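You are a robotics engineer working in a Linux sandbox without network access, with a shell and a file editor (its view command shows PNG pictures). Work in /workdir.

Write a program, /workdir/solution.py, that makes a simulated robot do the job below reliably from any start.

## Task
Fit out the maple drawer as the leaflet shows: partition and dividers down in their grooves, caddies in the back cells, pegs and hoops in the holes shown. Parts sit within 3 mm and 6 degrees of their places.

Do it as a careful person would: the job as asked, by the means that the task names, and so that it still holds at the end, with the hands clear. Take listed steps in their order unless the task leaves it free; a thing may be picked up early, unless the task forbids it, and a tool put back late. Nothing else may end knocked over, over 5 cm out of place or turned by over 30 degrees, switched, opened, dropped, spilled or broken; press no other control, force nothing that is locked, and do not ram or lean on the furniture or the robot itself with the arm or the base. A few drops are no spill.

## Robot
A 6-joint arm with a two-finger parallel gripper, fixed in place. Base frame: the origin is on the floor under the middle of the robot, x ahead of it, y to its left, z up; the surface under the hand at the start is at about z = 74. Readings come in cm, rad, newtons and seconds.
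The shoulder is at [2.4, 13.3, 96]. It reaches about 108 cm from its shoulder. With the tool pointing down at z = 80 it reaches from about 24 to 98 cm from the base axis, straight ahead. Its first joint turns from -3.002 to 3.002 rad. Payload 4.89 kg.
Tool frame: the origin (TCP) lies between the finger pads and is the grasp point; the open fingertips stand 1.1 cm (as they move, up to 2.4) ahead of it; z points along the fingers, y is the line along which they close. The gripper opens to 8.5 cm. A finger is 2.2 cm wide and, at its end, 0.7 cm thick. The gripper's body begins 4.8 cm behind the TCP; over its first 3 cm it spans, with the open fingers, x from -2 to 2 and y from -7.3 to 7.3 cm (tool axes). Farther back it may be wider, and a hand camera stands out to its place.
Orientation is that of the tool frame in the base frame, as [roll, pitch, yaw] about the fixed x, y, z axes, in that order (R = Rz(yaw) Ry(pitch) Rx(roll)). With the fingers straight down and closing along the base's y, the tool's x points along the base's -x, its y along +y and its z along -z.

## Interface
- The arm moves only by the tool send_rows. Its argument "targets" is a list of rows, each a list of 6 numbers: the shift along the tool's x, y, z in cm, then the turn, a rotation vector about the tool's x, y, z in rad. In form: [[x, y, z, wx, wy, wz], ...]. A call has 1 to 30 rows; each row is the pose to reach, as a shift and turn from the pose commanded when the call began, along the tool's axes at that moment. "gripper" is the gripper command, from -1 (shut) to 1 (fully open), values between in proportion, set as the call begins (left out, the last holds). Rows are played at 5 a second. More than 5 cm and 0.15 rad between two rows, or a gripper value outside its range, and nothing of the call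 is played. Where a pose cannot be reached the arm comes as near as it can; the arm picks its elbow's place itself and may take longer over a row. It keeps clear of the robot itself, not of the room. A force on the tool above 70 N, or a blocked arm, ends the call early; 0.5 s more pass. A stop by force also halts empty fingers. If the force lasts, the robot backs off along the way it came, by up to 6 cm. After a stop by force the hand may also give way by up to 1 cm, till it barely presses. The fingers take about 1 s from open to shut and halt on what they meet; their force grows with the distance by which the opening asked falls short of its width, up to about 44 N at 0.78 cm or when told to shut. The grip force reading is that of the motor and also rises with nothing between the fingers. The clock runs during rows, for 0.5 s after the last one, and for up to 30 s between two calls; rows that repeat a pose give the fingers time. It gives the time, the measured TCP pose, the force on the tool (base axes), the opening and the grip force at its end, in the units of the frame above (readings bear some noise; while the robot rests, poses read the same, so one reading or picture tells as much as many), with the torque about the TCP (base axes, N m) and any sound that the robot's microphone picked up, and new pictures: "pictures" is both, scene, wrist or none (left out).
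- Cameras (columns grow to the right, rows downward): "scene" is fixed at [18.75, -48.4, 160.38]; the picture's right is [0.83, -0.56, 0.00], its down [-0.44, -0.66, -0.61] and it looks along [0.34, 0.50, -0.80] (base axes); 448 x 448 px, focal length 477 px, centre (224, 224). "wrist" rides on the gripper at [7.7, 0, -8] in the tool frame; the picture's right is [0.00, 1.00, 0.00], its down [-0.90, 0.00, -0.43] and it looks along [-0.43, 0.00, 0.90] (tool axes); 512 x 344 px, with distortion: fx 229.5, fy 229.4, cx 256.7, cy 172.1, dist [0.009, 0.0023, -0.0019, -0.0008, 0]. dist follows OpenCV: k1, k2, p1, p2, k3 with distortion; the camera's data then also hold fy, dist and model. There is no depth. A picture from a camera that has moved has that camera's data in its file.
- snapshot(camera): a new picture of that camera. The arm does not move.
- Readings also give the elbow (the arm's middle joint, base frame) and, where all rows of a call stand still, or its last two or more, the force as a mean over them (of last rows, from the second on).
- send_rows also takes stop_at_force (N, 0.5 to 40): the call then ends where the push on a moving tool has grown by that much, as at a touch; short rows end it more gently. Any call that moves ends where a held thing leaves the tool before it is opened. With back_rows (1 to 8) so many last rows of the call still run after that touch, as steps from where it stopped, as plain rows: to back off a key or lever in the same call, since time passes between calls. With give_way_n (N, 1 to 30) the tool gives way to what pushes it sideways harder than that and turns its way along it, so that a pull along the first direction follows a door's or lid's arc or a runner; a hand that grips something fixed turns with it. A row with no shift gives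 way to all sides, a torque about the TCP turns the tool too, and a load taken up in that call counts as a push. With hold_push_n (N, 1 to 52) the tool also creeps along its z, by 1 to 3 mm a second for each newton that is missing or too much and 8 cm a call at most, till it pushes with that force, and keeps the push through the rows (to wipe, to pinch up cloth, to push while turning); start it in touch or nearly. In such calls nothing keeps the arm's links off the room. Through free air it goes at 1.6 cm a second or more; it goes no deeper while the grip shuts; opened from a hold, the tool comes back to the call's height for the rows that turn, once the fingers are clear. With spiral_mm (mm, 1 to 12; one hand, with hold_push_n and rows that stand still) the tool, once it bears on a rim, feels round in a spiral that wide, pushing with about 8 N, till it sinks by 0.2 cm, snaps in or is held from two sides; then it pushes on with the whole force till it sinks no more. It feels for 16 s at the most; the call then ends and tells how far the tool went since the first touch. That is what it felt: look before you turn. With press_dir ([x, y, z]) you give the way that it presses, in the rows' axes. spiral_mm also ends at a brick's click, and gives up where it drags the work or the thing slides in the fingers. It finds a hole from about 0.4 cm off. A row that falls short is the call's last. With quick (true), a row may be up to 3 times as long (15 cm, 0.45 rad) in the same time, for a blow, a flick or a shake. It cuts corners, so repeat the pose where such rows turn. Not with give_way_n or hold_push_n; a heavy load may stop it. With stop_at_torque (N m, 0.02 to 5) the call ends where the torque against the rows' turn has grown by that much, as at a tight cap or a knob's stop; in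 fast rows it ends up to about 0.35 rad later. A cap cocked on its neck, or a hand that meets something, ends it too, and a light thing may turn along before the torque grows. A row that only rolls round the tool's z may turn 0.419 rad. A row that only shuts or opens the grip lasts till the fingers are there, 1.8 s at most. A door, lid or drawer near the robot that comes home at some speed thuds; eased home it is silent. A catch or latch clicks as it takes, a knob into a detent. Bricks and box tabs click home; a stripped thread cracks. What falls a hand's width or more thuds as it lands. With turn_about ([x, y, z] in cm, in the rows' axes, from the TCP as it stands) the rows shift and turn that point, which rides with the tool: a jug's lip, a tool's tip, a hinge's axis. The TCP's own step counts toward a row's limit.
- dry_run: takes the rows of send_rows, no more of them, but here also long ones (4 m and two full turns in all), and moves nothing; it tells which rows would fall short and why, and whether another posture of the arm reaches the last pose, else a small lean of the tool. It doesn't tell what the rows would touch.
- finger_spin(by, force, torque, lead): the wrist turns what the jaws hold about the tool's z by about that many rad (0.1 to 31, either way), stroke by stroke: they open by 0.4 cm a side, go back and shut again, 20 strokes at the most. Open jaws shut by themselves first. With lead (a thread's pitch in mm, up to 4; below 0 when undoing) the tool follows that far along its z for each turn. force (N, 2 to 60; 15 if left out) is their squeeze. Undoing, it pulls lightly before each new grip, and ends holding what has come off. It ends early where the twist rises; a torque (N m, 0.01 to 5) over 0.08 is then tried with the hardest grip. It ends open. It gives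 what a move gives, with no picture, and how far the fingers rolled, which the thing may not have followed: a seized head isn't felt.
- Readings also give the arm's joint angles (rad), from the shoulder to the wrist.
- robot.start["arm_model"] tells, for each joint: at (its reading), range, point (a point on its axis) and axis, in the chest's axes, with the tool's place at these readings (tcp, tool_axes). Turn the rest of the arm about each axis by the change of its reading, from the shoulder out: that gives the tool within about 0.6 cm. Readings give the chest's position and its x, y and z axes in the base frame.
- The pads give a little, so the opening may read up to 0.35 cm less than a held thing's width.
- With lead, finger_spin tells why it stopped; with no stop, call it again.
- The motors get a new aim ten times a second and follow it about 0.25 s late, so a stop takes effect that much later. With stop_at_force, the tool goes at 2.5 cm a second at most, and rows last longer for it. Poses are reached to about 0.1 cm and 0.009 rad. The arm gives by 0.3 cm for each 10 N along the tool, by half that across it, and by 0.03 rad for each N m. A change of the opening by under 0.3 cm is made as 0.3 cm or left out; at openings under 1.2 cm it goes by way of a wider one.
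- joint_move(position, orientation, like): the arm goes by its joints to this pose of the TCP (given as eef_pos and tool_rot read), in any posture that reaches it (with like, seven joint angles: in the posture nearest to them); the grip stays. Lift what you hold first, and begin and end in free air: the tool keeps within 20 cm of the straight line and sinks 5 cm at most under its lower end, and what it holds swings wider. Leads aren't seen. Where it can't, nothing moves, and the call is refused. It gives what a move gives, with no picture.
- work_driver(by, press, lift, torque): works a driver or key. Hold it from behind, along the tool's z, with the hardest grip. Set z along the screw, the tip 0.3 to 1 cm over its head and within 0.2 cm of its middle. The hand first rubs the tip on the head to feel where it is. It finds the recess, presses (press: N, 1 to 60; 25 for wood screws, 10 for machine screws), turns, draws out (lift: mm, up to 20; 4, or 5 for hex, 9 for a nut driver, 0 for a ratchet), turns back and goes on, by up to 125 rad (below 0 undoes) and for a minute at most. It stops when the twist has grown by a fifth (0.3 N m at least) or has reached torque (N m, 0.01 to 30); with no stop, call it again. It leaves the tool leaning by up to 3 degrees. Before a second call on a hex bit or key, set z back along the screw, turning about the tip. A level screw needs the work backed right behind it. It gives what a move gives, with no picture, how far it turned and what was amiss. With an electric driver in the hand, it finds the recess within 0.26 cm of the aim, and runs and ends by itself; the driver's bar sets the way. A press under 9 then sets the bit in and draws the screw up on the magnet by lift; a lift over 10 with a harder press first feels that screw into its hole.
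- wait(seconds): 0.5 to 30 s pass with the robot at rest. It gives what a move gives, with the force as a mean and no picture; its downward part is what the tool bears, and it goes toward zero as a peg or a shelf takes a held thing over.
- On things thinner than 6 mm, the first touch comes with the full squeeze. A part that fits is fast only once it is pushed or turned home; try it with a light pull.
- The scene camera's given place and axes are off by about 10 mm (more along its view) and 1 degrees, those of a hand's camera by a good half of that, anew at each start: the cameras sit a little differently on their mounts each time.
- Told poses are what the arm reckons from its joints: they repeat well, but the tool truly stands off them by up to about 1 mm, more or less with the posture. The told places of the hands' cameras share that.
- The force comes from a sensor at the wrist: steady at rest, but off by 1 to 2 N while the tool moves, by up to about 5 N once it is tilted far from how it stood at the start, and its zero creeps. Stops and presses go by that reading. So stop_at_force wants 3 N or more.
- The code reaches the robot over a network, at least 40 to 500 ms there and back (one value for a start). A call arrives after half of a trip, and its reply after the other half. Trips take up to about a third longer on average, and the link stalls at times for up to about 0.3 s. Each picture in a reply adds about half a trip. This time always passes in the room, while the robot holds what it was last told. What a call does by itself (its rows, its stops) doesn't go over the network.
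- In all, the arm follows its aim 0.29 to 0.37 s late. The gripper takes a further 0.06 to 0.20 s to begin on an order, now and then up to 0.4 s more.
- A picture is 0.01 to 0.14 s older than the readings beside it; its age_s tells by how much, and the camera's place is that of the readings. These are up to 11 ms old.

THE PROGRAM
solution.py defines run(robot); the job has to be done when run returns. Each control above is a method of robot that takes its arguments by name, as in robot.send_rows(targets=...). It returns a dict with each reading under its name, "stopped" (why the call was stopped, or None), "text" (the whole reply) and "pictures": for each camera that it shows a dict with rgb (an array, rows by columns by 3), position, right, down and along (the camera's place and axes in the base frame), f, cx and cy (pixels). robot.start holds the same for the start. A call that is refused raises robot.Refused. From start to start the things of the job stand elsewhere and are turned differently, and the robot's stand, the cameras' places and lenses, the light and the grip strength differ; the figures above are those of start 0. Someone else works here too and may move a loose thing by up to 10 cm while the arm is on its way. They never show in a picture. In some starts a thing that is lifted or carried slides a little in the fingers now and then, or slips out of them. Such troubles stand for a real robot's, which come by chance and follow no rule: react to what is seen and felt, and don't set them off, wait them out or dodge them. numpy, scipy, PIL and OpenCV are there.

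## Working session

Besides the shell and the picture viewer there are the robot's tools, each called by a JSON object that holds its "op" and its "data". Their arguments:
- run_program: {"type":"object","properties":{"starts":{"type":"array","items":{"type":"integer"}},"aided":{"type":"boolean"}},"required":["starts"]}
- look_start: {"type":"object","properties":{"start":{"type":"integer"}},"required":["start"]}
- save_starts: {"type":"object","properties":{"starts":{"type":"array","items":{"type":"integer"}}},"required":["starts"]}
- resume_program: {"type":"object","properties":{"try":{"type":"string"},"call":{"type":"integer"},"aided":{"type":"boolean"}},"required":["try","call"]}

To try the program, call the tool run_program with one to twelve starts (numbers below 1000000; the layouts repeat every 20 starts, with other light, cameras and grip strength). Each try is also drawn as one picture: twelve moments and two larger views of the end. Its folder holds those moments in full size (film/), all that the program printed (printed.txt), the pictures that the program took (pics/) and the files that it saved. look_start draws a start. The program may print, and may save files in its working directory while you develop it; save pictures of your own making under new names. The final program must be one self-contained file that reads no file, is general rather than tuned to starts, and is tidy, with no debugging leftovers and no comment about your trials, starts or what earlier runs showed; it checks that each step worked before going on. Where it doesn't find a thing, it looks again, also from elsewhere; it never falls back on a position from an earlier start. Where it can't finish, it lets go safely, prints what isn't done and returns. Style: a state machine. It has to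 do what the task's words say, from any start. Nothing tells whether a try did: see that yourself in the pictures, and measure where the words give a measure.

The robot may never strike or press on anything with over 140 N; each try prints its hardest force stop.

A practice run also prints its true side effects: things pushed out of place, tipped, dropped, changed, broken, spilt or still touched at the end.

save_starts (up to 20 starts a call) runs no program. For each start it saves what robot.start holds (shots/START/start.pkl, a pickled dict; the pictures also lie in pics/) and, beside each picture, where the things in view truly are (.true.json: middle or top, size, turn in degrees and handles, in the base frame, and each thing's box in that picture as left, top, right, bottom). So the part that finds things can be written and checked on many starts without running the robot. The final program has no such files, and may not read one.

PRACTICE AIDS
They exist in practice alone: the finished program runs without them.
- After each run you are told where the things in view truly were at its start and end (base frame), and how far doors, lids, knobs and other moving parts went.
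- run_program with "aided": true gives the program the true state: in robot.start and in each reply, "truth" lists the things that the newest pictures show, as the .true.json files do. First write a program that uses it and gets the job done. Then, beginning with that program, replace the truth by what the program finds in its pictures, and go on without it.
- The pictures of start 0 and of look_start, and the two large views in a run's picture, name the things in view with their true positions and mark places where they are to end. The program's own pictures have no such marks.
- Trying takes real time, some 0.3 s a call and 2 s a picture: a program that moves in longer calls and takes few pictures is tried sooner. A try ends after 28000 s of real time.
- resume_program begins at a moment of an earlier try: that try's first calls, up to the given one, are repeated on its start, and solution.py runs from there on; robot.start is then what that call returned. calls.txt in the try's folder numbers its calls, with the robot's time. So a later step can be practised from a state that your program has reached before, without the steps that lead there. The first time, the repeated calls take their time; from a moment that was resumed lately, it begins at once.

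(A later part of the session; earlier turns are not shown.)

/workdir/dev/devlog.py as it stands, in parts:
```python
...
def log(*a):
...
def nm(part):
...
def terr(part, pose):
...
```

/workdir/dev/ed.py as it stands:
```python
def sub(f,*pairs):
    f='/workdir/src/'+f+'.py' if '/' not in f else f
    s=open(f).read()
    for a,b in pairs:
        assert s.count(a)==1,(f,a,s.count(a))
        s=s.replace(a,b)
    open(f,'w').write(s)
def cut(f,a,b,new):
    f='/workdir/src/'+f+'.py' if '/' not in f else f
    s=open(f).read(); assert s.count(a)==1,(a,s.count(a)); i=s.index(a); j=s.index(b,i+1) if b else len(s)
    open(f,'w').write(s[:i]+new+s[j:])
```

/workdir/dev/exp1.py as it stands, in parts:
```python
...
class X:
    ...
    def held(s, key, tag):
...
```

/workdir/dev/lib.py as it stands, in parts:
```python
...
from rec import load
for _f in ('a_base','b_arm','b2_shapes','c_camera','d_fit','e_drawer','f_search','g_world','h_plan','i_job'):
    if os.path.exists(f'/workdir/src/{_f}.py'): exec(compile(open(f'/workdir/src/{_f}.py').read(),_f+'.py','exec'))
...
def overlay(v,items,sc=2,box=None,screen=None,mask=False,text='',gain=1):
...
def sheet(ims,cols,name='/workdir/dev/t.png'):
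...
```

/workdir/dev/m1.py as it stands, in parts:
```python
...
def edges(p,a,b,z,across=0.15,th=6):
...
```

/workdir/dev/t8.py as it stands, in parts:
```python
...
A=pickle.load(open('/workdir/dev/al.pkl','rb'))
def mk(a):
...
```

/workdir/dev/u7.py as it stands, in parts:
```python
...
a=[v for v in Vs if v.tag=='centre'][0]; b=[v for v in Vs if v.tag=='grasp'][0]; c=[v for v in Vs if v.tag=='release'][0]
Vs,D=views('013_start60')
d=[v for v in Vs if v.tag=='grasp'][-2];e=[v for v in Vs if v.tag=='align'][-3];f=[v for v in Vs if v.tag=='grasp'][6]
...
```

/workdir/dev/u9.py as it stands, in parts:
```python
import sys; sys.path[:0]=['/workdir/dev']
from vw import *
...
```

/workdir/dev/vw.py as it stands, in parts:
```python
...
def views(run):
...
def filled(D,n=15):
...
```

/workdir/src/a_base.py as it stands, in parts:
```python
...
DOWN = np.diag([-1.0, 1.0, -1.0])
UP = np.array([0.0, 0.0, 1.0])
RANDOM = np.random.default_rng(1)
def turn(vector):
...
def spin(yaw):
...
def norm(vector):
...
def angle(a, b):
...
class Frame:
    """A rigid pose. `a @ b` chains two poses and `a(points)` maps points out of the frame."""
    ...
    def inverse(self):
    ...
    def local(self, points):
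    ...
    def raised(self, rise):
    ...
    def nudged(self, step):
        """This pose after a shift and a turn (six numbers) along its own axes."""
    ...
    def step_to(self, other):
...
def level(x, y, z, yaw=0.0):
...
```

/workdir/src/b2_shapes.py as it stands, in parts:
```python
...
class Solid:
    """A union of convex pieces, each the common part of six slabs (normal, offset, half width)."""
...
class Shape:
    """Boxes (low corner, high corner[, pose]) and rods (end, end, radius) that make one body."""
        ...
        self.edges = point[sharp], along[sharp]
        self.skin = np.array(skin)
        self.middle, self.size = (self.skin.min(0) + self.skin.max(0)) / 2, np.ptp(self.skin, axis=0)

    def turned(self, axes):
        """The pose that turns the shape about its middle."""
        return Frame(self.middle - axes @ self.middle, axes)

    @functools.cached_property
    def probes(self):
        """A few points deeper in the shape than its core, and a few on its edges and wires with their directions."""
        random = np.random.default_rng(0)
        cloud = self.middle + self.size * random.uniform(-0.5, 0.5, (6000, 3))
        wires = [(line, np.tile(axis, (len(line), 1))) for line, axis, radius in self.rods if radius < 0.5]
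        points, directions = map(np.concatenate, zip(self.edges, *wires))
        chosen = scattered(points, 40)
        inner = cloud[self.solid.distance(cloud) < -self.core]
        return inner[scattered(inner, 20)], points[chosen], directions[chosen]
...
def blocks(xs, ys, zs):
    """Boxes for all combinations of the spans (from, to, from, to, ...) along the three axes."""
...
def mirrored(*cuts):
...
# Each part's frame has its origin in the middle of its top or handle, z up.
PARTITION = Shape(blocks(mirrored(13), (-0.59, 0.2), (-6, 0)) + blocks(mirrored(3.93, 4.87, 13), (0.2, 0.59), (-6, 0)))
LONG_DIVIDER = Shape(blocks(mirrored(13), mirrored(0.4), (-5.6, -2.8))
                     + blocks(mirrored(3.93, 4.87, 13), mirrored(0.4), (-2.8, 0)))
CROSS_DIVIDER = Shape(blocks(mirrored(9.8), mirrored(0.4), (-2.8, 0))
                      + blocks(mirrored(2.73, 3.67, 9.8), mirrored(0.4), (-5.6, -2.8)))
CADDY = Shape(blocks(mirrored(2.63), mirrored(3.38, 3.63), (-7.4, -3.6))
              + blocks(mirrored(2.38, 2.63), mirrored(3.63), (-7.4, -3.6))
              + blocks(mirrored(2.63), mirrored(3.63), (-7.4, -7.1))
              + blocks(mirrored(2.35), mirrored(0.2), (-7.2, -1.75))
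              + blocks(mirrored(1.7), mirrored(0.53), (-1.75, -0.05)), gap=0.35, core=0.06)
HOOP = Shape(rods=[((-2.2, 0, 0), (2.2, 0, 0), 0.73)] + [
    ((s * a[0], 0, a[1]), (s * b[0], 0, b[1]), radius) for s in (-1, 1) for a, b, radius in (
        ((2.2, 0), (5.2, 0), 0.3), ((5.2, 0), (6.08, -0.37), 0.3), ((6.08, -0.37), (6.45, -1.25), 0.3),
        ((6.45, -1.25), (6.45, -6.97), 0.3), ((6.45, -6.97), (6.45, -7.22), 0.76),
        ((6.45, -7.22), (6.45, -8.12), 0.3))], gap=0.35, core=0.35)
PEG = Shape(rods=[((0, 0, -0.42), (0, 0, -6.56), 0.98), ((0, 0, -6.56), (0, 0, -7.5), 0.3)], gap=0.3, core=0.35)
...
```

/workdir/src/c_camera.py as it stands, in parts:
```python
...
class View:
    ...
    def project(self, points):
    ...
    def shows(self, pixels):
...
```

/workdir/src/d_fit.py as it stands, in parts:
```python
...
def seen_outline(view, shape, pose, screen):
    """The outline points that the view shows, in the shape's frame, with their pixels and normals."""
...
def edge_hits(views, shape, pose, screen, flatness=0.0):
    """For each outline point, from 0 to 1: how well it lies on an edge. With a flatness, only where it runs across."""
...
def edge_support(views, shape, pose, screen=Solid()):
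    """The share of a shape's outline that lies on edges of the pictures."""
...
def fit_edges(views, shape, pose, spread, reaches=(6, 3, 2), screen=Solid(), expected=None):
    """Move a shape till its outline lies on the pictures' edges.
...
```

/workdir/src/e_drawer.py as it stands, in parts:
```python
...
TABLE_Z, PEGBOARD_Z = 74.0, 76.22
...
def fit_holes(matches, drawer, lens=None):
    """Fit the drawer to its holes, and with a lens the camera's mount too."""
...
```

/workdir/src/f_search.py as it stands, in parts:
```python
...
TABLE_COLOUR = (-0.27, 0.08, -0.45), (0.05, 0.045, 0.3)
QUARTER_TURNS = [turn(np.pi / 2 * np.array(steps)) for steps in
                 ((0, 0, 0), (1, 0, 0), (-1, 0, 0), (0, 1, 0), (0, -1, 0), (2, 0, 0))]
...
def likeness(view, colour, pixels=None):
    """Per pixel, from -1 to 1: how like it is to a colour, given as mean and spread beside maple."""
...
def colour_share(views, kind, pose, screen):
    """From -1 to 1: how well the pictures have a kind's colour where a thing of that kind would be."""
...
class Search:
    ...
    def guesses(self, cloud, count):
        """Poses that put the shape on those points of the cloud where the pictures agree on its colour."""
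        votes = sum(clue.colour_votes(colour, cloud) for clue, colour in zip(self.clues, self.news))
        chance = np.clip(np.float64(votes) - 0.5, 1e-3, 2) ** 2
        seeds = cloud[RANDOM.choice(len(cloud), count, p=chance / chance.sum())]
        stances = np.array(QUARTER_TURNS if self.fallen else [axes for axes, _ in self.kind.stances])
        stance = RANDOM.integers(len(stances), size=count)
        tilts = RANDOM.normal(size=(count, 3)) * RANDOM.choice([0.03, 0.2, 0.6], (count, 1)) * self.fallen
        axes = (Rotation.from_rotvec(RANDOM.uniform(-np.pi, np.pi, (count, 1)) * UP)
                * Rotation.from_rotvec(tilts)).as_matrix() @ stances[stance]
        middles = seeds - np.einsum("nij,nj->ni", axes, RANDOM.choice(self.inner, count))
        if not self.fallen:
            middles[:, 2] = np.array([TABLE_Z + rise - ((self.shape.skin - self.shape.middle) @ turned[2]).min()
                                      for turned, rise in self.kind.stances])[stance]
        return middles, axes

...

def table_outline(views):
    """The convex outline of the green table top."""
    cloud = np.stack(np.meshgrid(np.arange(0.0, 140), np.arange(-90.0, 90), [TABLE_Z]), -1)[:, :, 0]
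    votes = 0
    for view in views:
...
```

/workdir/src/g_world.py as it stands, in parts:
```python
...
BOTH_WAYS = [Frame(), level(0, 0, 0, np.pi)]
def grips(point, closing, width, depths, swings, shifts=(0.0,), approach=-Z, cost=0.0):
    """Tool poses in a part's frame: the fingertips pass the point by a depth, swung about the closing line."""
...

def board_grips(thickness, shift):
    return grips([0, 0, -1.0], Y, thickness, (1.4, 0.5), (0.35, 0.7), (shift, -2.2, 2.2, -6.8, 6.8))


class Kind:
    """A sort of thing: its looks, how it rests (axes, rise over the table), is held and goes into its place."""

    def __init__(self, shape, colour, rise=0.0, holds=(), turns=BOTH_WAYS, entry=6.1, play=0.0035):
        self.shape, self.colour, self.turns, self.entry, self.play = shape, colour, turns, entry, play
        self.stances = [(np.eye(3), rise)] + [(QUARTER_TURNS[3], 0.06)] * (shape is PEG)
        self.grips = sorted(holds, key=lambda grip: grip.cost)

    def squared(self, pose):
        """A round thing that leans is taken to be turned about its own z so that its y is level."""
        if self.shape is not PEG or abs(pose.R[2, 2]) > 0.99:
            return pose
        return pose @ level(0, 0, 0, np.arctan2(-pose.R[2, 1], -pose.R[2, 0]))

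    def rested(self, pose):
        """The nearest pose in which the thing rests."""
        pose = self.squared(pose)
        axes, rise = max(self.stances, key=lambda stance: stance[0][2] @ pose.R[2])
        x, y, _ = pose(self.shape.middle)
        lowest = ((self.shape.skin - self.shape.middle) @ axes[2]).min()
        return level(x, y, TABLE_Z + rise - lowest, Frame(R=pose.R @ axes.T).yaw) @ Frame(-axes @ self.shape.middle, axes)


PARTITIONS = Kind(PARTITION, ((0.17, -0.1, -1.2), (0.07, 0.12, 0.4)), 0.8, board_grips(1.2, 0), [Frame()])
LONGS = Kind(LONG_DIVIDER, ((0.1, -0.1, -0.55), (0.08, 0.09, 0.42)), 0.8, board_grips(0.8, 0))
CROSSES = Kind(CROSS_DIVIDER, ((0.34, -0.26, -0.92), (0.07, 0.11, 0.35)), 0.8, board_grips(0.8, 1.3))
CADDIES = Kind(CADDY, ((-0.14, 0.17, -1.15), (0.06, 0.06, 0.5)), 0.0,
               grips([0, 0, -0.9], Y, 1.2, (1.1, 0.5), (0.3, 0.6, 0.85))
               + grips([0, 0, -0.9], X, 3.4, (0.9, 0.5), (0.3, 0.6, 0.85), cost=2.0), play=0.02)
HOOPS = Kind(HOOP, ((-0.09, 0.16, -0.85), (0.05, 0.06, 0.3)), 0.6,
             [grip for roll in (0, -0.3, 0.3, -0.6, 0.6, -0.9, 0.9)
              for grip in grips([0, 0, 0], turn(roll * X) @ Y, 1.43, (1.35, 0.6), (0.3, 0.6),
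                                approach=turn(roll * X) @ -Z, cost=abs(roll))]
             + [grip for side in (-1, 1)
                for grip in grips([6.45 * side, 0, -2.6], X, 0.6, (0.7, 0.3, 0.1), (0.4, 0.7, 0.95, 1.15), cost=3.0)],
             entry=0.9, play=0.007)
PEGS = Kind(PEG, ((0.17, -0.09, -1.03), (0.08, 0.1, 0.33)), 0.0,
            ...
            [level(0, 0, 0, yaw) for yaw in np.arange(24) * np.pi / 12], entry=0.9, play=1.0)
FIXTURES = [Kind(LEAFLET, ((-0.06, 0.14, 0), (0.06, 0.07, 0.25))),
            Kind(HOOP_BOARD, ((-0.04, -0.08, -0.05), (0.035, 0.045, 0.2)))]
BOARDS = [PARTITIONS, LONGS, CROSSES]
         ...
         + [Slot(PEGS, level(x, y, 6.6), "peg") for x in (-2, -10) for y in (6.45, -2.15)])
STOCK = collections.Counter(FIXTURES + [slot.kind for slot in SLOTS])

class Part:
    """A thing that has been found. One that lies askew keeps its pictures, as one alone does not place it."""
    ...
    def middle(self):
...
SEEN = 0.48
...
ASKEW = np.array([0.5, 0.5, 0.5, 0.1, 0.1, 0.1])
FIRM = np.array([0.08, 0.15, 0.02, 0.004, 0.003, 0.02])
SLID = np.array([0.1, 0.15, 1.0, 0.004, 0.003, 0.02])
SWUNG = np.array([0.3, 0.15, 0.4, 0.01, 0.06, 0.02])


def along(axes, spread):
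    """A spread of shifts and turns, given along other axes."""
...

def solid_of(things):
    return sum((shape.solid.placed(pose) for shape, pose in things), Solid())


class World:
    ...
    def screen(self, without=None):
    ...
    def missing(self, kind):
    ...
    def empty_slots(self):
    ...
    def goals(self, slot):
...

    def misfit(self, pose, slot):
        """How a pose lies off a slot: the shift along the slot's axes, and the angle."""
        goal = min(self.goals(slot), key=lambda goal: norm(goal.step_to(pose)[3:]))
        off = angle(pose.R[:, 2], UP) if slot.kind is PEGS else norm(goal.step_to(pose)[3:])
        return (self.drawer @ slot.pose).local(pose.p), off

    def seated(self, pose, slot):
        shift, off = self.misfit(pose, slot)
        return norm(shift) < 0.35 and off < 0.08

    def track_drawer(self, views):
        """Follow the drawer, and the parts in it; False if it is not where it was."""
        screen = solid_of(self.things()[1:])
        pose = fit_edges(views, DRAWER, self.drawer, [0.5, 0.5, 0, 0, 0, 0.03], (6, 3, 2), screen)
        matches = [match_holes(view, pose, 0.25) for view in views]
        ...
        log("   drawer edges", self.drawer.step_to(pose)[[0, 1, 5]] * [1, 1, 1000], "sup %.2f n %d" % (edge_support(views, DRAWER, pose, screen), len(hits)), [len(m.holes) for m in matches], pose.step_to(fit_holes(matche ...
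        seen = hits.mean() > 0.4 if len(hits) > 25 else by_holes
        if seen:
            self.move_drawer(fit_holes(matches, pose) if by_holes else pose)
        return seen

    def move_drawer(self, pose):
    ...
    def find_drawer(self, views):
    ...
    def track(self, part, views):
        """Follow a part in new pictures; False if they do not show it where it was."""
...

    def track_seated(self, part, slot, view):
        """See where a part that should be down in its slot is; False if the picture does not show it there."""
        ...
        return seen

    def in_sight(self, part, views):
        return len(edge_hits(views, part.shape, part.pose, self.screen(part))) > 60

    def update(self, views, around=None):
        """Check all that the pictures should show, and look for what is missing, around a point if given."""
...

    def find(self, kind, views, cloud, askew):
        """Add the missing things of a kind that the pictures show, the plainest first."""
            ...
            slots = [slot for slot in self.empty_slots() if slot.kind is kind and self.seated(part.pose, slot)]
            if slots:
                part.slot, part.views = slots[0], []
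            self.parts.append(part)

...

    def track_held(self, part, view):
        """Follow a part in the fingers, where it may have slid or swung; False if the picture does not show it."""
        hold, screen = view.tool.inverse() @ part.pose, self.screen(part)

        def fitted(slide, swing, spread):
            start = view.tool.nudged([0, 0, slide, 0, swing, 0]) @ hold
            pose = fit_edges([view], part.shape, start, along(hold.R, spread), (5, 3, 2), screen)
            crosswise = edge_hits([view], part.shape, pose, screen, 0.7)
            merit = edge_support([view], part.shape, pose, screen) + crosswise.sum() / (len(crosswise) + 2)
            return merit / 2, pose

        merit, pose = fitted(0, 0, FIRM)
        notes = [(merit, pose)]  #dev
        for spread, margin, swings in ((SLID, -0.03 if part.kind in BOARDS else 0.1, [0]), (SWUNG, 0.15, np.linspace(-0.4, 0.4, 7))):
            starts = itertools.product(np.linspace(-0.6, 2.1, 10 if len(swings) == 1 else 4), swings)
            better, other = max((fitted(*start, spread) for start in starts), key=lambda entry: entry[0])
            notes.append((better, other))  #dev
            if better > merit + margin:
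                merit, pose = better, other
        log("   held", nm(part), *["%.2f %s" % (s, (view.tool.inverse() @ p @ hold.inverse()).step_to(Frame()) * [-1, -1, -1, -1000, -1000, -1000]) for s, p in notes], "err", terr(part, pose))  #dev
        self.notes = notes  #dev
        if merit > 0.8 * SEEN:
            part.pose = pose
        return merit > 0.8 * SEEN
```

```bash
cd /workdir; cat > dev/u10.py <<'E'
import sys; sys.path[:0]=['/workdir/dev']
from vw import *
ims=[]
for run in ('013_start67','013_start63'):
  Vs,D=views(run); ins=[v for v in Vs if v.tag=='inspect'][:3]; W=filled(D); W.track_drawer(ins); p=W.parts[6]
  for v in ins[:2]+[[v for v in Vs if v.tag=='release'][6]]:
    if v.tag=='release': W=filled(W.drawer,7); p=W.parts[6]
    c=v.project(p.middle); im=overlay(v,[],sc=4,box=(c[0]-64,c[1]-56,128,104),gain=2.2)
    pts,px,nr=seen_outline(v,CADDY,p.pose,W.screen(p)); h=edge_hits([v],CADDY,p.pose,W.screen(p))
    for q,k in zip(px,h): cv2.circle(im,tuple(np.round((q+.5-[c[0]-64,c[1]-56])*4-.5).astype(int).tolist()),1,(0,int(255*k),int(255*(1-k))),-1)
    ims.append(im); print(h.mean())
sheet(ims,3)
E
python dev/u10.py
```

```text
   drawer edges [0.02 0.02 0.33] sup 0.82 n 1140 [9, 7, 6] [-0.03 -0.02 -1.6 ]
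0.5475123970389568
0.5468672362453629
0.5883288212177303
   drawer edges [0.02 0.01 0.79] sup 0.83 n 1083 [10, 8, 7] [-0.01  0.02 -1.39]
0.5531958036737245
0.5395468118887146
0.5082422590532559
```

View /workdir/dev/t.png

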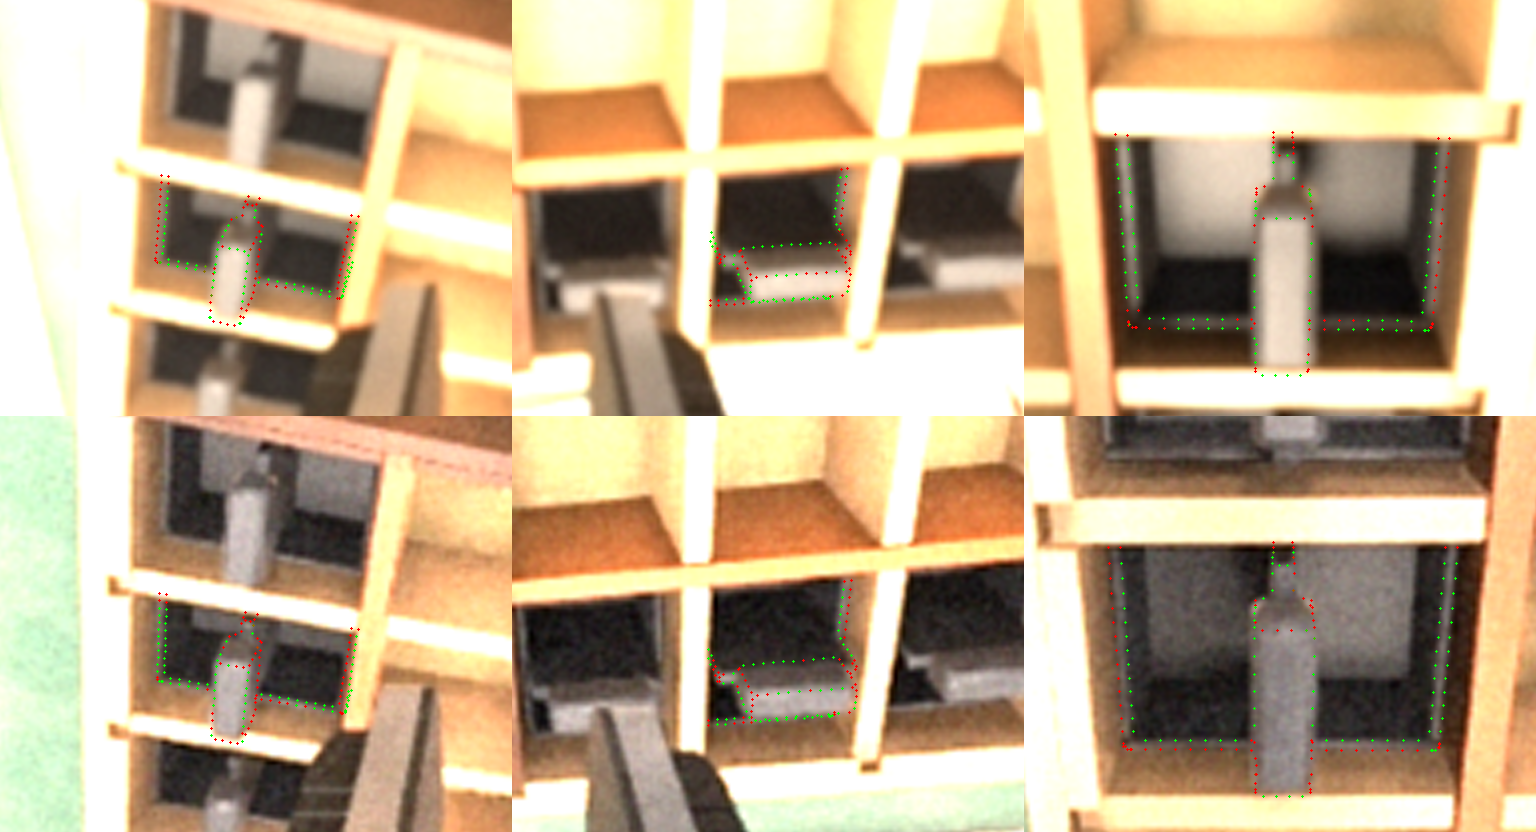

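```bash
cd /workdir; cp -r src dev/src_013; python - <<'E'
import sys; sys.path[:0]=['dev']
from ed import *
sub('b2_shapes',
('(-0.59, 0.2), (-6, 0)) + blocks(mirrored(3.93, 4.87, 13), (0.2, 0.59)','(-0.6, 0.2), (-6, 0)) + blocks(mirrored(3.93, 4.87, 13), (0.2, 0.6)'),
('''    @functools.cached_property
    def probes(self):''','''    def lying(self, axes):
        """The pose with these axes that has the shape's middle over the origin and its lowest point at zero."""
        return Frame(-axes @ self.middle - ((self.skin - self.middle) @ axes[2]).min() * UP, axes)

    @functools.cached_property
    def probes(self):'''))
sub('f_search',('''            middles[:, 2] = np.array([TABLE_Z + rise - ((self.shape.skin - self.shape.middle) @ turned[2]).min()
                                      for turned, rise in self.kind.stances])[stance]''',
'''            middles[:, 2] = np.array([TABLE_Z + rise + self.shape.lying(turned)(self.shape.middle)[2]
                                      for turned, rise in self.kind.stances])[stance]'''))
cut('f_search','def table_outline(views):',None,'''class Table:
    """The green table top: its outline, and the points of it that were seen bare."""

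    def __init__(self, views):
        cloud = np.stack(np.meshgrid(np.arange(0.0, 140), np.arange(-90.0, 90), [TABLE_Z]), -1)[:, :, 0]
        votes = 0
        for view in views:
            pixels = view.project(cloud)
            votes = votes + likeness(view, TABLE_COLOUR, pixels) * view.shows(pixels)
        bare = ndimage.binary_opening(votes > 0.7, np.ones((4, 4)))
        self.outline, self.taken = Delaunay(cloud[bare][::7, :2]), cKDTree(cloud[~bare][:, :2])
        self.bare = cloud[bare]

    def room(self, points):
        """How far the bare top reaches around each point."""
        return self.taken.query(points[:, :2])[0]
''')

cut('g_world','def board_grips(thickness, shift):','FIXTURES = [','''def board_grips(thickness, shift):
    return grips([0, 0, -1.0], Y, thickness, (1.4, 0.5), (0.35, 0.7), (shift, -2.2, 2.2, -6.8, 6.8))


def board_rescues(shape):
    """Grips for a fallen board: across its height from either face, and by its faces at any edge."""
    (length, thickness, height), found = np.round(shape.size, 1), []
    for side in (-1, 1):
        found += grips(shape.middle + side * (0.4 - thickness / 2) * -Y, Z, height, (0.25, 0.05, -0.15, -0.35),
                       (0.2, 0.35, 0.5), (0, -1.5, 1.5, -6.8, 6.8), -side * Y, 1.0)
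        found += grips(shape.middle + side * (height / 2 - 1) * Z, Y, thickness, (1.4, 0.5), (0.35, 0.7, 1.0),
                       (0, -2.2, 2.2, -6.8, 6.8), -side * Z, 1.0)
        found += grips(shape.middle + side * (length / 2 - 1.5) * X, Y, thickness, (1.6, 0.5), (0.35, 0.7),
                       approach=-side * X, cost=4.0)
    return found


def hoop_grips(rolls):
    return [grip for roll in rolls for grip in grips([0, 0, 0], turn(roll * X) @ Y, 1.43, (1.35, 0.6), (0.3, 0.6),
                                                     approach=turn(roll * X) @ -Z, cost=abs(roll))]


def body_grips(point, closing, width, depths, approaches, shifts=(0.0,)):
    return [grip for approach in approaches
            for grip in grips(point, closing, width, depths, (0.25, 0.5), shifts, approach, 1.0)]


class Kind:
    """A sort of thing.

    colour: its mean and spread beside maple; rise: how high over the table it rests as supplied;
    holds: grips for putting it in; rescues: further grips for a fallen one; turns: the ways round it fits;
    entry: how far over its goal it meets its place; play: the yaw it allows; wobble: its roll in the fingers.
    """

    def __init__(self, shape, colour, rise=0.0, holds=(), rescues=(), turns=BOTH_WAYS, entry=6.1, play=0.0035,
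                 wobble=0.001):
        self.shape, self.colour, self.turns = shape, colour, turns
        self.entry, self.play, self.wobble = entry, play, wobble
        self.stances = [(np.eye(3), rise)] + [(QUARTER_TURNS[3], 0.06)] * (shape is PEG)
        self.grips = sorted(holds, key=lambda grip: grip.cost)
        self.all_grips = sorted([*holds, *rescues], key=lambda grip: grip.cost)
        self.sames = turns if shape is PEG else [Frame()]

    def squared(self, pose):
        """A round thing that leans is taken to be turned about its own z so that its y is level."""
        if self.shape is not PEG or abs(pose.R[2, 2]) > 0.99:
            return pose
        return pose @ level(0, 0, 0, np.arctan2(-pose.R[2, 1], -pose.R[2, 0]))

    def rested(self, pose):
        """The nearest pose in which the thing rests."""
        pose = self.squared(pose)
        axes, rise = max(self.stances, key=lambda stance: stance[0][2] @ pose.R[2])
        x, y, _ = pose(self.shape.middle)
        return level(x, y, TABLE_Z + rise, Frame(R=pose.R @ axes.T).yaw) @ self.shape.lying(axes)


PARTITIONS = Kind(PARTITION, ((0.17, -0.1, -1.2), (0.07, 0.12, 0.4)), 0.8, board_grips(1.2, 0),
                  board_rescues(PARTITION), [Frame()])
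LONGS = Kind(LONG_DIVIDER, ((0.1, -0.1, -0.55), (0.08, 0.09, 0.42)), 0.8, board_grips(0.8, 0),
             board_rescues(LONG_DIVIDER))
CROSSES = Kind(CROSS_DIVIDER, ((0.34, -0.26, -0.92), (0.07, 0.11, 0.35)), 0.8, board_grips(0.8, 1.3),
               board_rescues(CROSS_DIVIDER))
CADDIES = Kind(CADDY, ((-0.14, 0.17, -1.15), (0.06, 0.06, 0.5)), 0.0,
               grips([0, 0, -0.9], Y, 1.2, (1.1, 0.5), (0.3, 0.6, 0.85))
               + grips([0, 0, -0.9], X, 3.4, (0.9, 0.5), (0.3, 0.6, 0.85), cost=2.0),
               body_grips([0, 0, -0.9], Y, 1.2, (0.9, 0), (X, -X))
               + body_grips([0, 0, -0.9], X, 3.4, (1.0, 0.4), (Y, -Y))
               + body_grips([0, 0, -5.5], X, 5.26, (0.5, -0.7), (Z, Y, -Y)), play=0.02)
HOOPS = Kind(HOOP, ((-0.09, 0.16, -0.85), (0.05, 0.06, 0.3)), 0.6,
             hoop_grips((0, -0.3, 0.3, -0.6, 0.6, -0.9, 0.9))
             + [grip for side in (-1, 1)
                for grip in grips([6.45 * side, 0, -2.6], X, 0.6, (0.7, 0.3, 0.1), (0.4, 0.7, 0.95, 1.15), cost=3.0)],
             hoop_grips(mirrored(1.2, 1.57, 1.9, 2.3, 2.7, 3.1))
             + [grip for side in (-1, 1) for grip in body_grips([6.45 * side, 0, -3], X, 0.6, (1.0, 0.5), (Y, -Y))],
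             entry=0.9, play=0.007, wobble=0.01)
PEGS = Kind(PEG, ((0.17, -0.09, -1.03), (0.08, 0.1, 0.33)), 0.0,
            grips([0, 0, -1.3], Y, 1.97, (0.8,), (0.25, 0.5))
            + grips([0, 0, -2.0], Y, 1.97, (0.6, 0.35, 0.15), (0.5, 0.8, 0.95, 1.1, 1.25), cost=0.5),
            body_grips([0, 0, -3.5], Y, 1.97, (0.8, 0.45), [X], (0, -2, 2))
            + body_grips([0, 0, -5.5], Y, 1.97, (0.8,), [Z]) + body_grips([0, 0, -3.75], Z, 7.5, (0.7,), [X]),
            [level(0, 0, 0, yaw) for yaw in np.arange(24) * np.pi / 12], entry=0.9, play=1.0)
''')
sub('g_world',('''STOCK = collections''','''# Flat tops of the drawer's walls, and the feet of the three walls around the pegboard with x pointing inward.
RIMS = [level(0, -9.7, 5.08), level(0, 29.8, 5.08)] + [level(x, 10, 5.08, np.pi / 2) for x in (-13.26, 13.26)]
WALLS = [level(0, -8.96, 0, np.pi / 2), level(-12.51, 0, 0), level(12.51, 0, 0, np.pi)]
STOCK = collections'''),
('''FIRM = np.array([0.08, 0.15, 0.02, 0.004, 0.003, 0.02])
SLID = np.array([0.1, 0.15, 1.0, 0.004, 0.003, 0.02])
SWUNG = np.array([0.3, 0.15, 0.4, 0.01, 0.06, 0.02])
''','''SEATED = np.array([0.2, 0.06, 0.1, 0.002, 0.002, 0.003])
'''),
('''        seen = hits.mean() > 0.4 if len(hits) > 25 else by_holes
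        if seen:
            self.move_drawer(fit_holes(matches, pose) if by_holes else pose)
        return seen
''','''        if len(hits) > 40 and hits.mean() < 0.4:
            return False
        if by_holes or len(hits) > 40:
            self.move_drawer(fit_holes(matches, pose) if by_holes else pose)
        return True
'''),
('"""Follow the drawer, and the parts in it; False if it is not where it was."""','"""Follow the drawer, and the parts in it; False if the pictures show that it is not where it was."""'),
('''    def misfit(self, pose, slot):
        """How a pose lies off a slot: the shift along the slot's axes, and the angle."""
        goal = min(self.goals(slot), key=lambda goal: norm(goal.step_to(pose)[3:]))
        off = angle(pose.R[:, 2], UP) if slot.kind is PEGS else norm(goal.step_to(pose)[3:])
        return (self.drawer @ slot.pose).local(pose.p), off

    def seated(self, pose, slot):
        shift, off = self.misfit(pose, slot)
        return norm(shift) < 0.35 and off < 0.08
''','''    def seated(self, pose, slot):
        goal = nearest(self.goals(slot), pose)
        off = angle(pose.R[:, 2], UP) if slot.kind is PEGS else norm(goal.step_to(pose)[3:])
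        return norm(pose.p - goal.p) < 0.35 and off < 0.08

    def seat(self, part, slot):
        part.slot, part.pose, part.views = slot, nearest(self.goals(slot), part.pose), []
'''),
('''def solid_of(things):''','''def nearest(poses, pose):
    """The one of the poses that is turned most like a given one."""
    return max(poses, key=lambda other: np.sum(other.R * pose.R))


def solid_of(things):'''),
('''            if slots:
                part.slot, part.views = slots[0], []
''','''            if slots:
                self.seat(part, slots[0])
'''))
cut('g_world','    def track_seated(self','    def in_sight(','''    def fit_seated(self, part, slot, views):
        return fit_edges(views, part.shape, nearest(self.goals(slot), part.pose), SEATED, (5, 3, 2), self.screen(part))

    def sits(self, part, slot, views):
        """Whether the pictures show a part in a slot. Several of them also tell whether it is all the way down."""
        screen, pose = self.screen(part), self.fit_seated(part, slot, views)
        support, colour = edge_support(views, part.shape, pose, screen), colour_share(views, part.kind, pose, screen)
        log("   sits", nm(part), "sup %.2f col %.2f" % (support, colour), (self.drawer @ slot.pose).local(pose.p))  #dev
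        if len(views) > 1:
            other = fit_edges(views, part.shape, pose.raised(0.5), ASKEW, (5, 3, 2), screen)
            log("     or", "sup %.2f" % edge_support(views, part.shape, other, screen), pose.step_to(other))  #dev
            if not self.seated(other, slot) and edge_support(views, part.shape, other, screen) > support + 0.15:
                return False
        return support > 0.33 and colour > -0.85

''')
cut('g_world','    def update(self, views, around=None):','    def find(self, kind','''    def confirm(self, part, views):
        if not self.in_sight(part, views):
            return True
        return self.sits(part, part.slot, views) if part.slot else self.track(part, views)

    def update(self, views, around=None):
        """Check all that the pictures should show, and look for what is missing, around a point if given."""
        if not self.track_drawer(views):
            self.find_drawer(views)
        self.parts = [part for part in self.parts if self.confirm(part, views)]
        outline = self.table.outline
        low, high = (outline.min_bound, outline.max_bound) if around is None else (around[:2] - 18, around[:2] + 18)
        cloud = RANDOM.uniform((*low, TABLE_Z + 0.3), (*high, TABLE_Z + 10), (100000, 3))
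        cloud = cloud[(outline.find_simplex(cloud[:, :2]) >= 0) | (around is not None)]
        for askew, kind in itertools.product((False, False, True), STOCK):
            if self.missing(kind) and not (askew and kind in FIXTURES):
                self.find(kind, views, cloud[(norm(cloud[:, :2]) < 112) | (kind in FIXTURES)], askew)
            boards = [part for part in self.parts if part.kind in BOARDS and not part.slot]
            if not self.rack and len(boards) == 5:
                self.rack = level(*np.mean([part.middle[:2] for part in boards], 0), TABLE_Z, boards[0].pose.yaw)
        for slot in self.empty_slots():
            part = Part(slot.kind, self.goals(slot)[0])
            if self.missing(slot.kind) and self.in_sight(part, views) and self.sits(part, slot, views):
                self.seat(part, slot)
                self.parts.append(part)

''')
cut('g_world','    def track_held(self',None,'''    def track_held(self, part, view):
        """Follow a part in the fingers, where it may have slid or swung; False if the picture does not show it."""
        hold, screen = view.tool.inverse() @ part.pose, self.screen(part)

        def fitted(shift, slide, swing, slack):
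            start = (view.tool.nudged([shift, 0, 0, 0, swing, 0]) @ hold).raised(-slide)
            spread = along(hold.R, [slack[0], 0.15, slack[1], part.kind.wobble, slack[2], part.kind.wobble])
            pose = fit_edges([view], part.shape, start, spread, (5, 3, 2), screen)
            crosswise = edge_hits([view], part.shape, pose, screen, 0.7)
            merit = edge_support([view], part.shape, pose, screen) + crosswise.sum() / (len(crosswise) + 2)
            return merit / 2, pose

        best = fitted(0, 0, 0, (0.08, 0.02, 0.003))
        notes = [best]  #dev
        for margin, slack, *starts in SLIPS[:2 if part.kind in BOARDS else 3]:
            other = max((fitted(*start, slack) for start in itertools.product(*starts)), key=lambda entry: entry[0])
            notes.append(other)  #dev
            best = other if other[0] > best[0] + margin else best
        log("   held", nm(part), *["%s%.2f %s" % ("*" * (p is best[1]), s, (view.tool.inverse() @ p @ hold.inverse()).step_to(Frame()) * [-1, -1, -1, -1000, -1000, -1000]) for s, p in notes], "err", terr(part, best[1]))  #dev
        self.notes = notes  #dev
        if best[0] > 0.8 * SEEN:
            part.pose = best[1]
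        return best[0] > 0.8 * SEEN
''')
sub('g_world',('''SEATED = np.array([0.2, 0.06, 0.1, 0.002, 0.002, 0.003])
''','''SEATED = np.array([0.2, 0.06, 0.1, 0.002, 0.002, 0.003])
# Ways a part can slip in the fingers: by how much it has to fit better to be believed, its spread along the
# tool's x and z and about its y, and the shifts, slides downward and swings to start from.
SLIPS = [(0.08, (0.1, 0.02, 0.003), (-0.6, -0.3, 0.3, 0.6), [0], [0]),
         (0.06, (0.1, 0.15, 0.003), [0], np.arange(0.3, 2.5, 0.2), [0]),
         (0.15, (0.3, 0.4, 0.05), [0], np.arange(-0.5, 2.1, 0.5), np.arange(-0.4, 0.41, 0.1))]
'''))
E
cat > dev/t9.py <<'E'
import sys; sys.path[:0]=['/workdir/dev']
from t8 import *
import collections,time
lib.LOG=open('/dev/null','w')
CASES={'none':[0,0,0,0,0,0],'z.5':[0,0,-.5,0,0,0],'z1':[0,0,-1,0,0,0],'z1.7':[0,0,-1.7,0,0,0],'x.3':[.3,0,0,0,0,0],'p.15':[0,0,0,0,.15,0]}
res=collections.defaultdict(list); ALL=[]
for a in A[::int(sys.argv[1])]:
    if a['x']['tilt']>0 or a['run']=='62': continue
    v,W,slot,T,TD=mk(a)
    if angle(v.tool.R[:,2],-UP)>.1: continue
    if slot.kind is PEGS: T=Frame(T.p,v.tool.R@DOWN)
    else: T=Frame(T.p,nearest([Frame(R=v.tool.R@DOWN@spin(k*np.pi/2)) for k in range(4)],T).R)
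    part=Part(slot.kind,T); W.parts.append(part); W.track_drawer([v])
    h=v.tool.inverse()@T
    if slot.kind in (PARTITIONS,LONGS,CROSSES,CADDIES,HOOPS,PEGS):
        g=min((g.tool.inverse() for g in slot.kind.grips),key=lambda g:norm(g.step_to(h)))
        if norm(g.step_to(h)[:3])<.3: h=g     # not slid: the nominal hold
    ref=fit_edges([v],part.shape,v.tool@h,along(h.R,[.15,.15,.03,.001,.003,.001]),(4,2,2),W.screen(part)); h0=h; h=v.tool.inverse()@ref
    for name,c in CASES.items():
        if name=='p.15' and slot.kind in BOARDS: continue
        part.pose=v.tool.nudged(c)@h0; ok=W.track_held(part,v); f=2*part.shape.middle
        e=v.tool.R.T@(part.pose(f)-ref(f))
        res[nm(part),name].append(np.r_[ok,e]); ALL.append((nm(part),name,a['run'],[(m,v.tool.R.T@(p(f)-ref(f))) for m,p in W.notes]))
pickle.dump(ALL,open('/workdir/dev/held.pkl','wb'))
for (kind,name),v in sorted(res.items()):
    v=np.array(v); print('%-10s%-6s'%(kind,name),len(v),'ok %.2f'%v[:,0].mean(),'med',np.median(np.abs(v[:,1:]),0),'max',np.abs(v[:,1:]).max(0),'bad',int(((np.abs(v[:,1])>.1)|(np.abs(v[:,3])>.3)).sum()))
E
time python dev/t9.py 2
```

```text
caddy     none   25 ok 1.00 med [0. 0. 0.] max [0.   0.   0.01] bad 0
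caddy     p.15   25 ok 1.00 med [0.02 0.   0.03] max [1.73 0.05 0.33] bad 4
caddy     x.3    25 ok 1.00 med [0.01 0.   0.  ] max [0.04 0.01 0.02] bad 0
caddy     z.5    25 ok 1.00 med [0.02 0.01 0.06] max [0.23 0.12 0.5 ] bad 4
caddy     z1     25 ok 1.00 med [0.02 0.   0.05] max [0.06 0.04 0.2 ] bad 0
caddy     z1.7   25 ok 1.00 med [0.01 0.   0.04] max [0.06 0.04 0.19] bad 0
cross     none   18 ok 1.00 med [0. 0. 0.] max [0.05 0.04 0.46] bad 1
cross     x.3    18 ok 1.00 med [0. 0. 0.] max [0.33 0.   0.  ] bad 7
cross     z.5    18 ok 1.00 med [0.02 0.   0.14] max [0.07 0.05 0.58] bad 5
cross     z1     18 ok 1.00 med [0.02 0.   0.19] max [0.08 0.05 0.55] bad 5
cross     z1.7   18 ok 1.00 med [0.03 0.   0.18] max [0.09 0.06 0.63] bad 4
hoop      none   14 ok 1.00 med [0.01 0.02 0.  ] max [0.05 0.07 0.24] bad 0
hoop      p.15   14 ok 1.00 med [0.03 0.02 0.18] max [0.42 0.07 0.39] bad 3
hoop      x.3    14 ok 1.00 med [0.01 0.02 0.  ] max [0.13 0.06 0.22] bad 1
hoop      z.5    14 ok 1.00 med [0.01 0.02 0.12] max [0.03 0.06 0.21] bad 0
hoop      z1     14 ok 1.00 med [0.02 0.02 0.16] max [0.05 0.06 0.23] bad 0
hoop      z1.7   14 ok 1.00 med [0.02 0.02 0.17] max [0.05 0.06 0.25] bad 0
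long      none   22 ok 1.00 med [0.02 0.   0.  ] max [0.15 0.02 0.27] bad 5
long      x.3    22 ok 1.00 med [0. 0. 0.] max [0.05 0.01 0.14] bad 0
long      z.5    22 ok 1.00 med [0.03 0.   0.08] max [0.13 0.02 0.25] bad 2
long      z1     22 ok 1.00 med [0.05 0.   0.11] max [0.15 0.02 0.27] bad 4
long      z1.7   22 ok 1.00 med [0.04 0.   0.09] max [0.14 0.02 0.25] bad 2
partition none   13 ok 1.00 med [0.01 0.   0.  ] max [0.07 0.01 0.16] bad 0
partition x.3    13 ok 1.00 med [0. 0. 0.] max [0.03 0.   0.1 ] bad 0
partition z.5    13 ok 1.00 med [0.02 0.   0.05] max [0.05 0.01 0.21] bad 0
partition z1     13 ok 1.00 med [0.02 0.   0.04] max [0.05 0.01 0.16] bad 0
partition z1.7   13 ok 1.00 med [0.02 0.   0.05] max [0.05 0.01 0.21] bad 0
peg       none   17 ok 1.00 med [0.11 0.   0.36] max [0.24 0.04 0.48] bad 16
peg       p.15   17 ok 1.00 med [0.13 0.   0.37] max [1.29 0.04 1.86] bad 15
peg       x.3    17 ok 1.00 med [0.1  0.   0.26] max [0.21 0.03 0.38] bad 8
peg       z.5    17 ok 1.00 med [0.12 0.   0.36] max [0.29 0.07 0.5 ] bad 16
peg       z1     17 ok 1.00 med [0.11 0.   0.34] max [0.24 0.04 0.48] bad 14
peg       z1.7   17 ok 1.00 med [0.12 0.   0.37] max [0.26 0.05 0.47] bad 17
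real	2m47.652s
user	2m46.599s
sys	0m0.614s
```

```bash
cd /workdir; cat > dev/u11.py <<'E'
import sys; sys.path[:0]=['/workdir/dev']
from t8 import *
ims=[]
for a in [a for a in A if a['n']>=11 and a['last'] and a['x']['tilt']==0][::5][:6]:
    v,W,slot,T,TD=mk(a)
    T=v.tool@PEGS.grips[0].tool.inverse()
    c=v.project(T([0,0,-2.5])); print(a['run'],T.p[2]-a['x']['foot_top_z'][1],T.p[:2]-a['x']['centre'][:2])
    ims.append(overlay(v,[(PEG,T)],sc=4,box=(c[0]-32,c[1]-80,64,150),gain=1.6))
sheet(ims,6)
E
python dev/u11.py
```

```text
60 0.029892739728651918 [0.05 0.18]
64 -0.047872541166341875 [-0.02  0.03]
69 -0.9122133771143552 [ 0.8  -1.46]
70 0.0021271879945459204 [-0.07 -0.01]
72 -0.05786488924243827 [-0.06 -0.01]
```

View /workdir/dev/t.png

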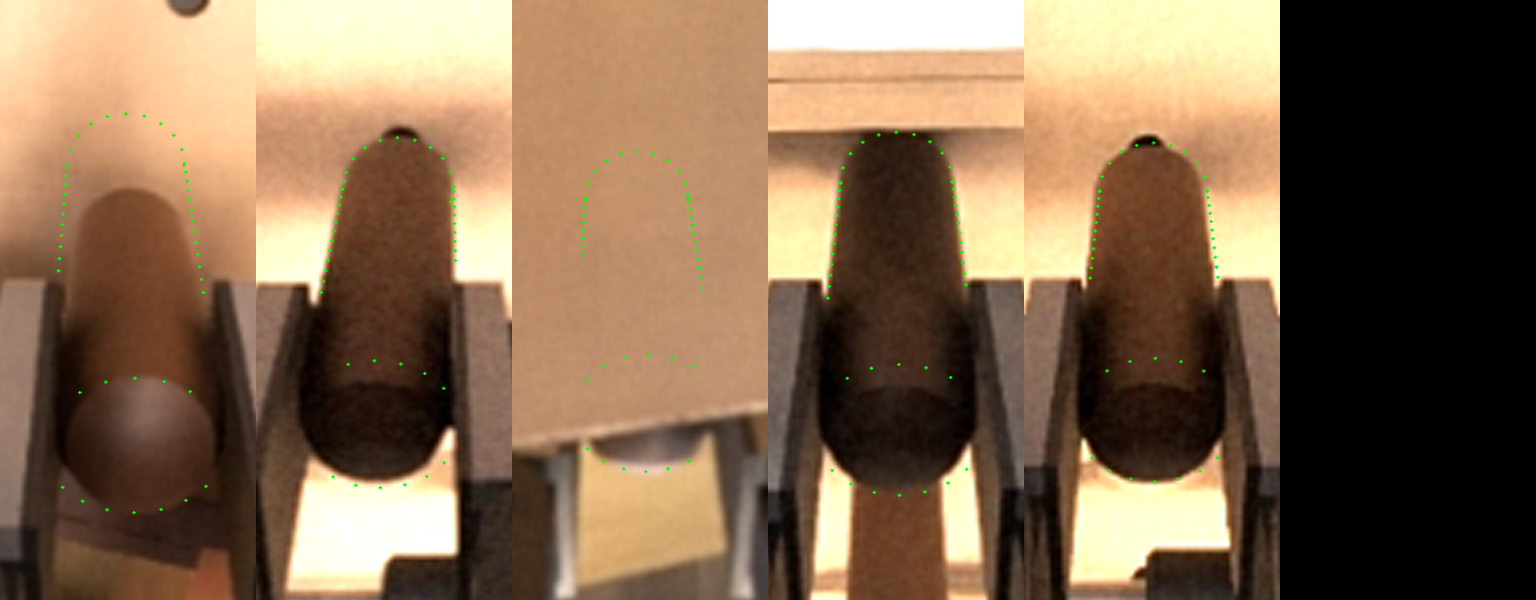

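```bash
cd /workdir; cat > dev/u12.py <<'E'
import sys; sys.path[:0]=['/workdir/dev']
from t8 import *
lib.LOG=open('/dev/null','w')
S=[]
for a in [a for a in A if a['n']>=11 and a['x']['tilt']==0]:
    v,W,slot,T,TD=mk(a); T=v.tool@PEGS.grips[0].tool.inverse()
    if angle(v.tool.R[:,2],-UP)<.05 and abs(T.p[2]-a['x']['foot_top_z'][1])<.12: S.append((v,fit_edges([v],PEG,T,[.1,.1,.01,.001,.001,.001],(3,2)),'held'))
S=S[::2]
for run in ('013_start60','013_start63','013_start64','013_start70','013_start72'):
    Vs,D=views(run); views.cache_clear()
    for n,v in list(enumerate([v for v in Vs if v.tag=='release']))[11:15]:
        W=filled(D,n+1); W.track_drawer([v]); S.append((v,fit_edges([v],PEG,W.parts[n].pose,[.1,.1,.01,.001,.001,.001],(3,2)),'rel'))
    v=[v for v in Vs if v.tag=='inspect']
    for u in v[:3]:
        W=filled(D); W.track_drawer([u])
        for n in (11,12): S.append((u,fit_edges([u],PEG,W.parts[n].pose,[.1,.1,.01,.001,.001,.001],(3,2)),'ins'))
print(len(S))
def sc(sh): return [np.mean([(edge_hits([v],sh,T,Solid())-.4).sum() for v,T,t in S if t==k]) for k in ('held','rel','ins')]
print('old',np.array(sc(PEG)))
out=[]
for zc in (-.05,-.15,-.25,-.35,-.45):
  for r in (.6,.7,.8,.87,.94):
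    for zb in (-.5,-.65,-.8,None):
        if zb is None: rods=[((0,0,zc),(0,0,-1),r),((0,0,-.6),(0,0,-6.56),.98)]
        else: rods=[((0,0,zc),(0,0,zb-.2),r),((0,0,zb),(0,0,-6.56),.98)]
        sh=Shape(rods=rods+[((0,0,-6.56),(0,0,-7.5),.3)],gap=.3)
        if zb is None:
            k=np.abs(sh.edges[0][:,2]+.6)>.01; sh.edges=sh.edges[0][k],sh.edges[1][k]
        out.append((sc(sh),zc,r,zb))
for o in sorted(out,key=lambda o:-sum(o[0]))[:10]: print(np.array(o[0]),o[1:])
E
time python dev/u12.py
```

```text
66
old [15.91 25.81 27.  ]
[19.11 35.92 35.26] (-0.25, 0.8, -0.65)
[15.67 35.4  36.35] (-0.35, 0.87, -0.65)
[19.89 33.17 34.05] (-0.25, 0.8, -0.5)
[15.61 35.95 35.39] (-0.35, 0.8, -0.65)
[18.15 33.37 33.5 ] (-0.25, 0.8, -0.8)
[20.45 32.32 31.77] (-0.25, 0.8, None)
[17.1  32.28 35.02] (-0.35, 0.87, -0.5)
[13.87 33.65 36.47] (-0.45, 0.87, -0.65)
[17.1  32.22 33.69] (-0.35, 0.8, -0.5)
[14.98 32.42 35.37] (-0.35, 0.87, -0.8)
real	0m11.701s
user	0m10.809s
sys	0m0.848s
```

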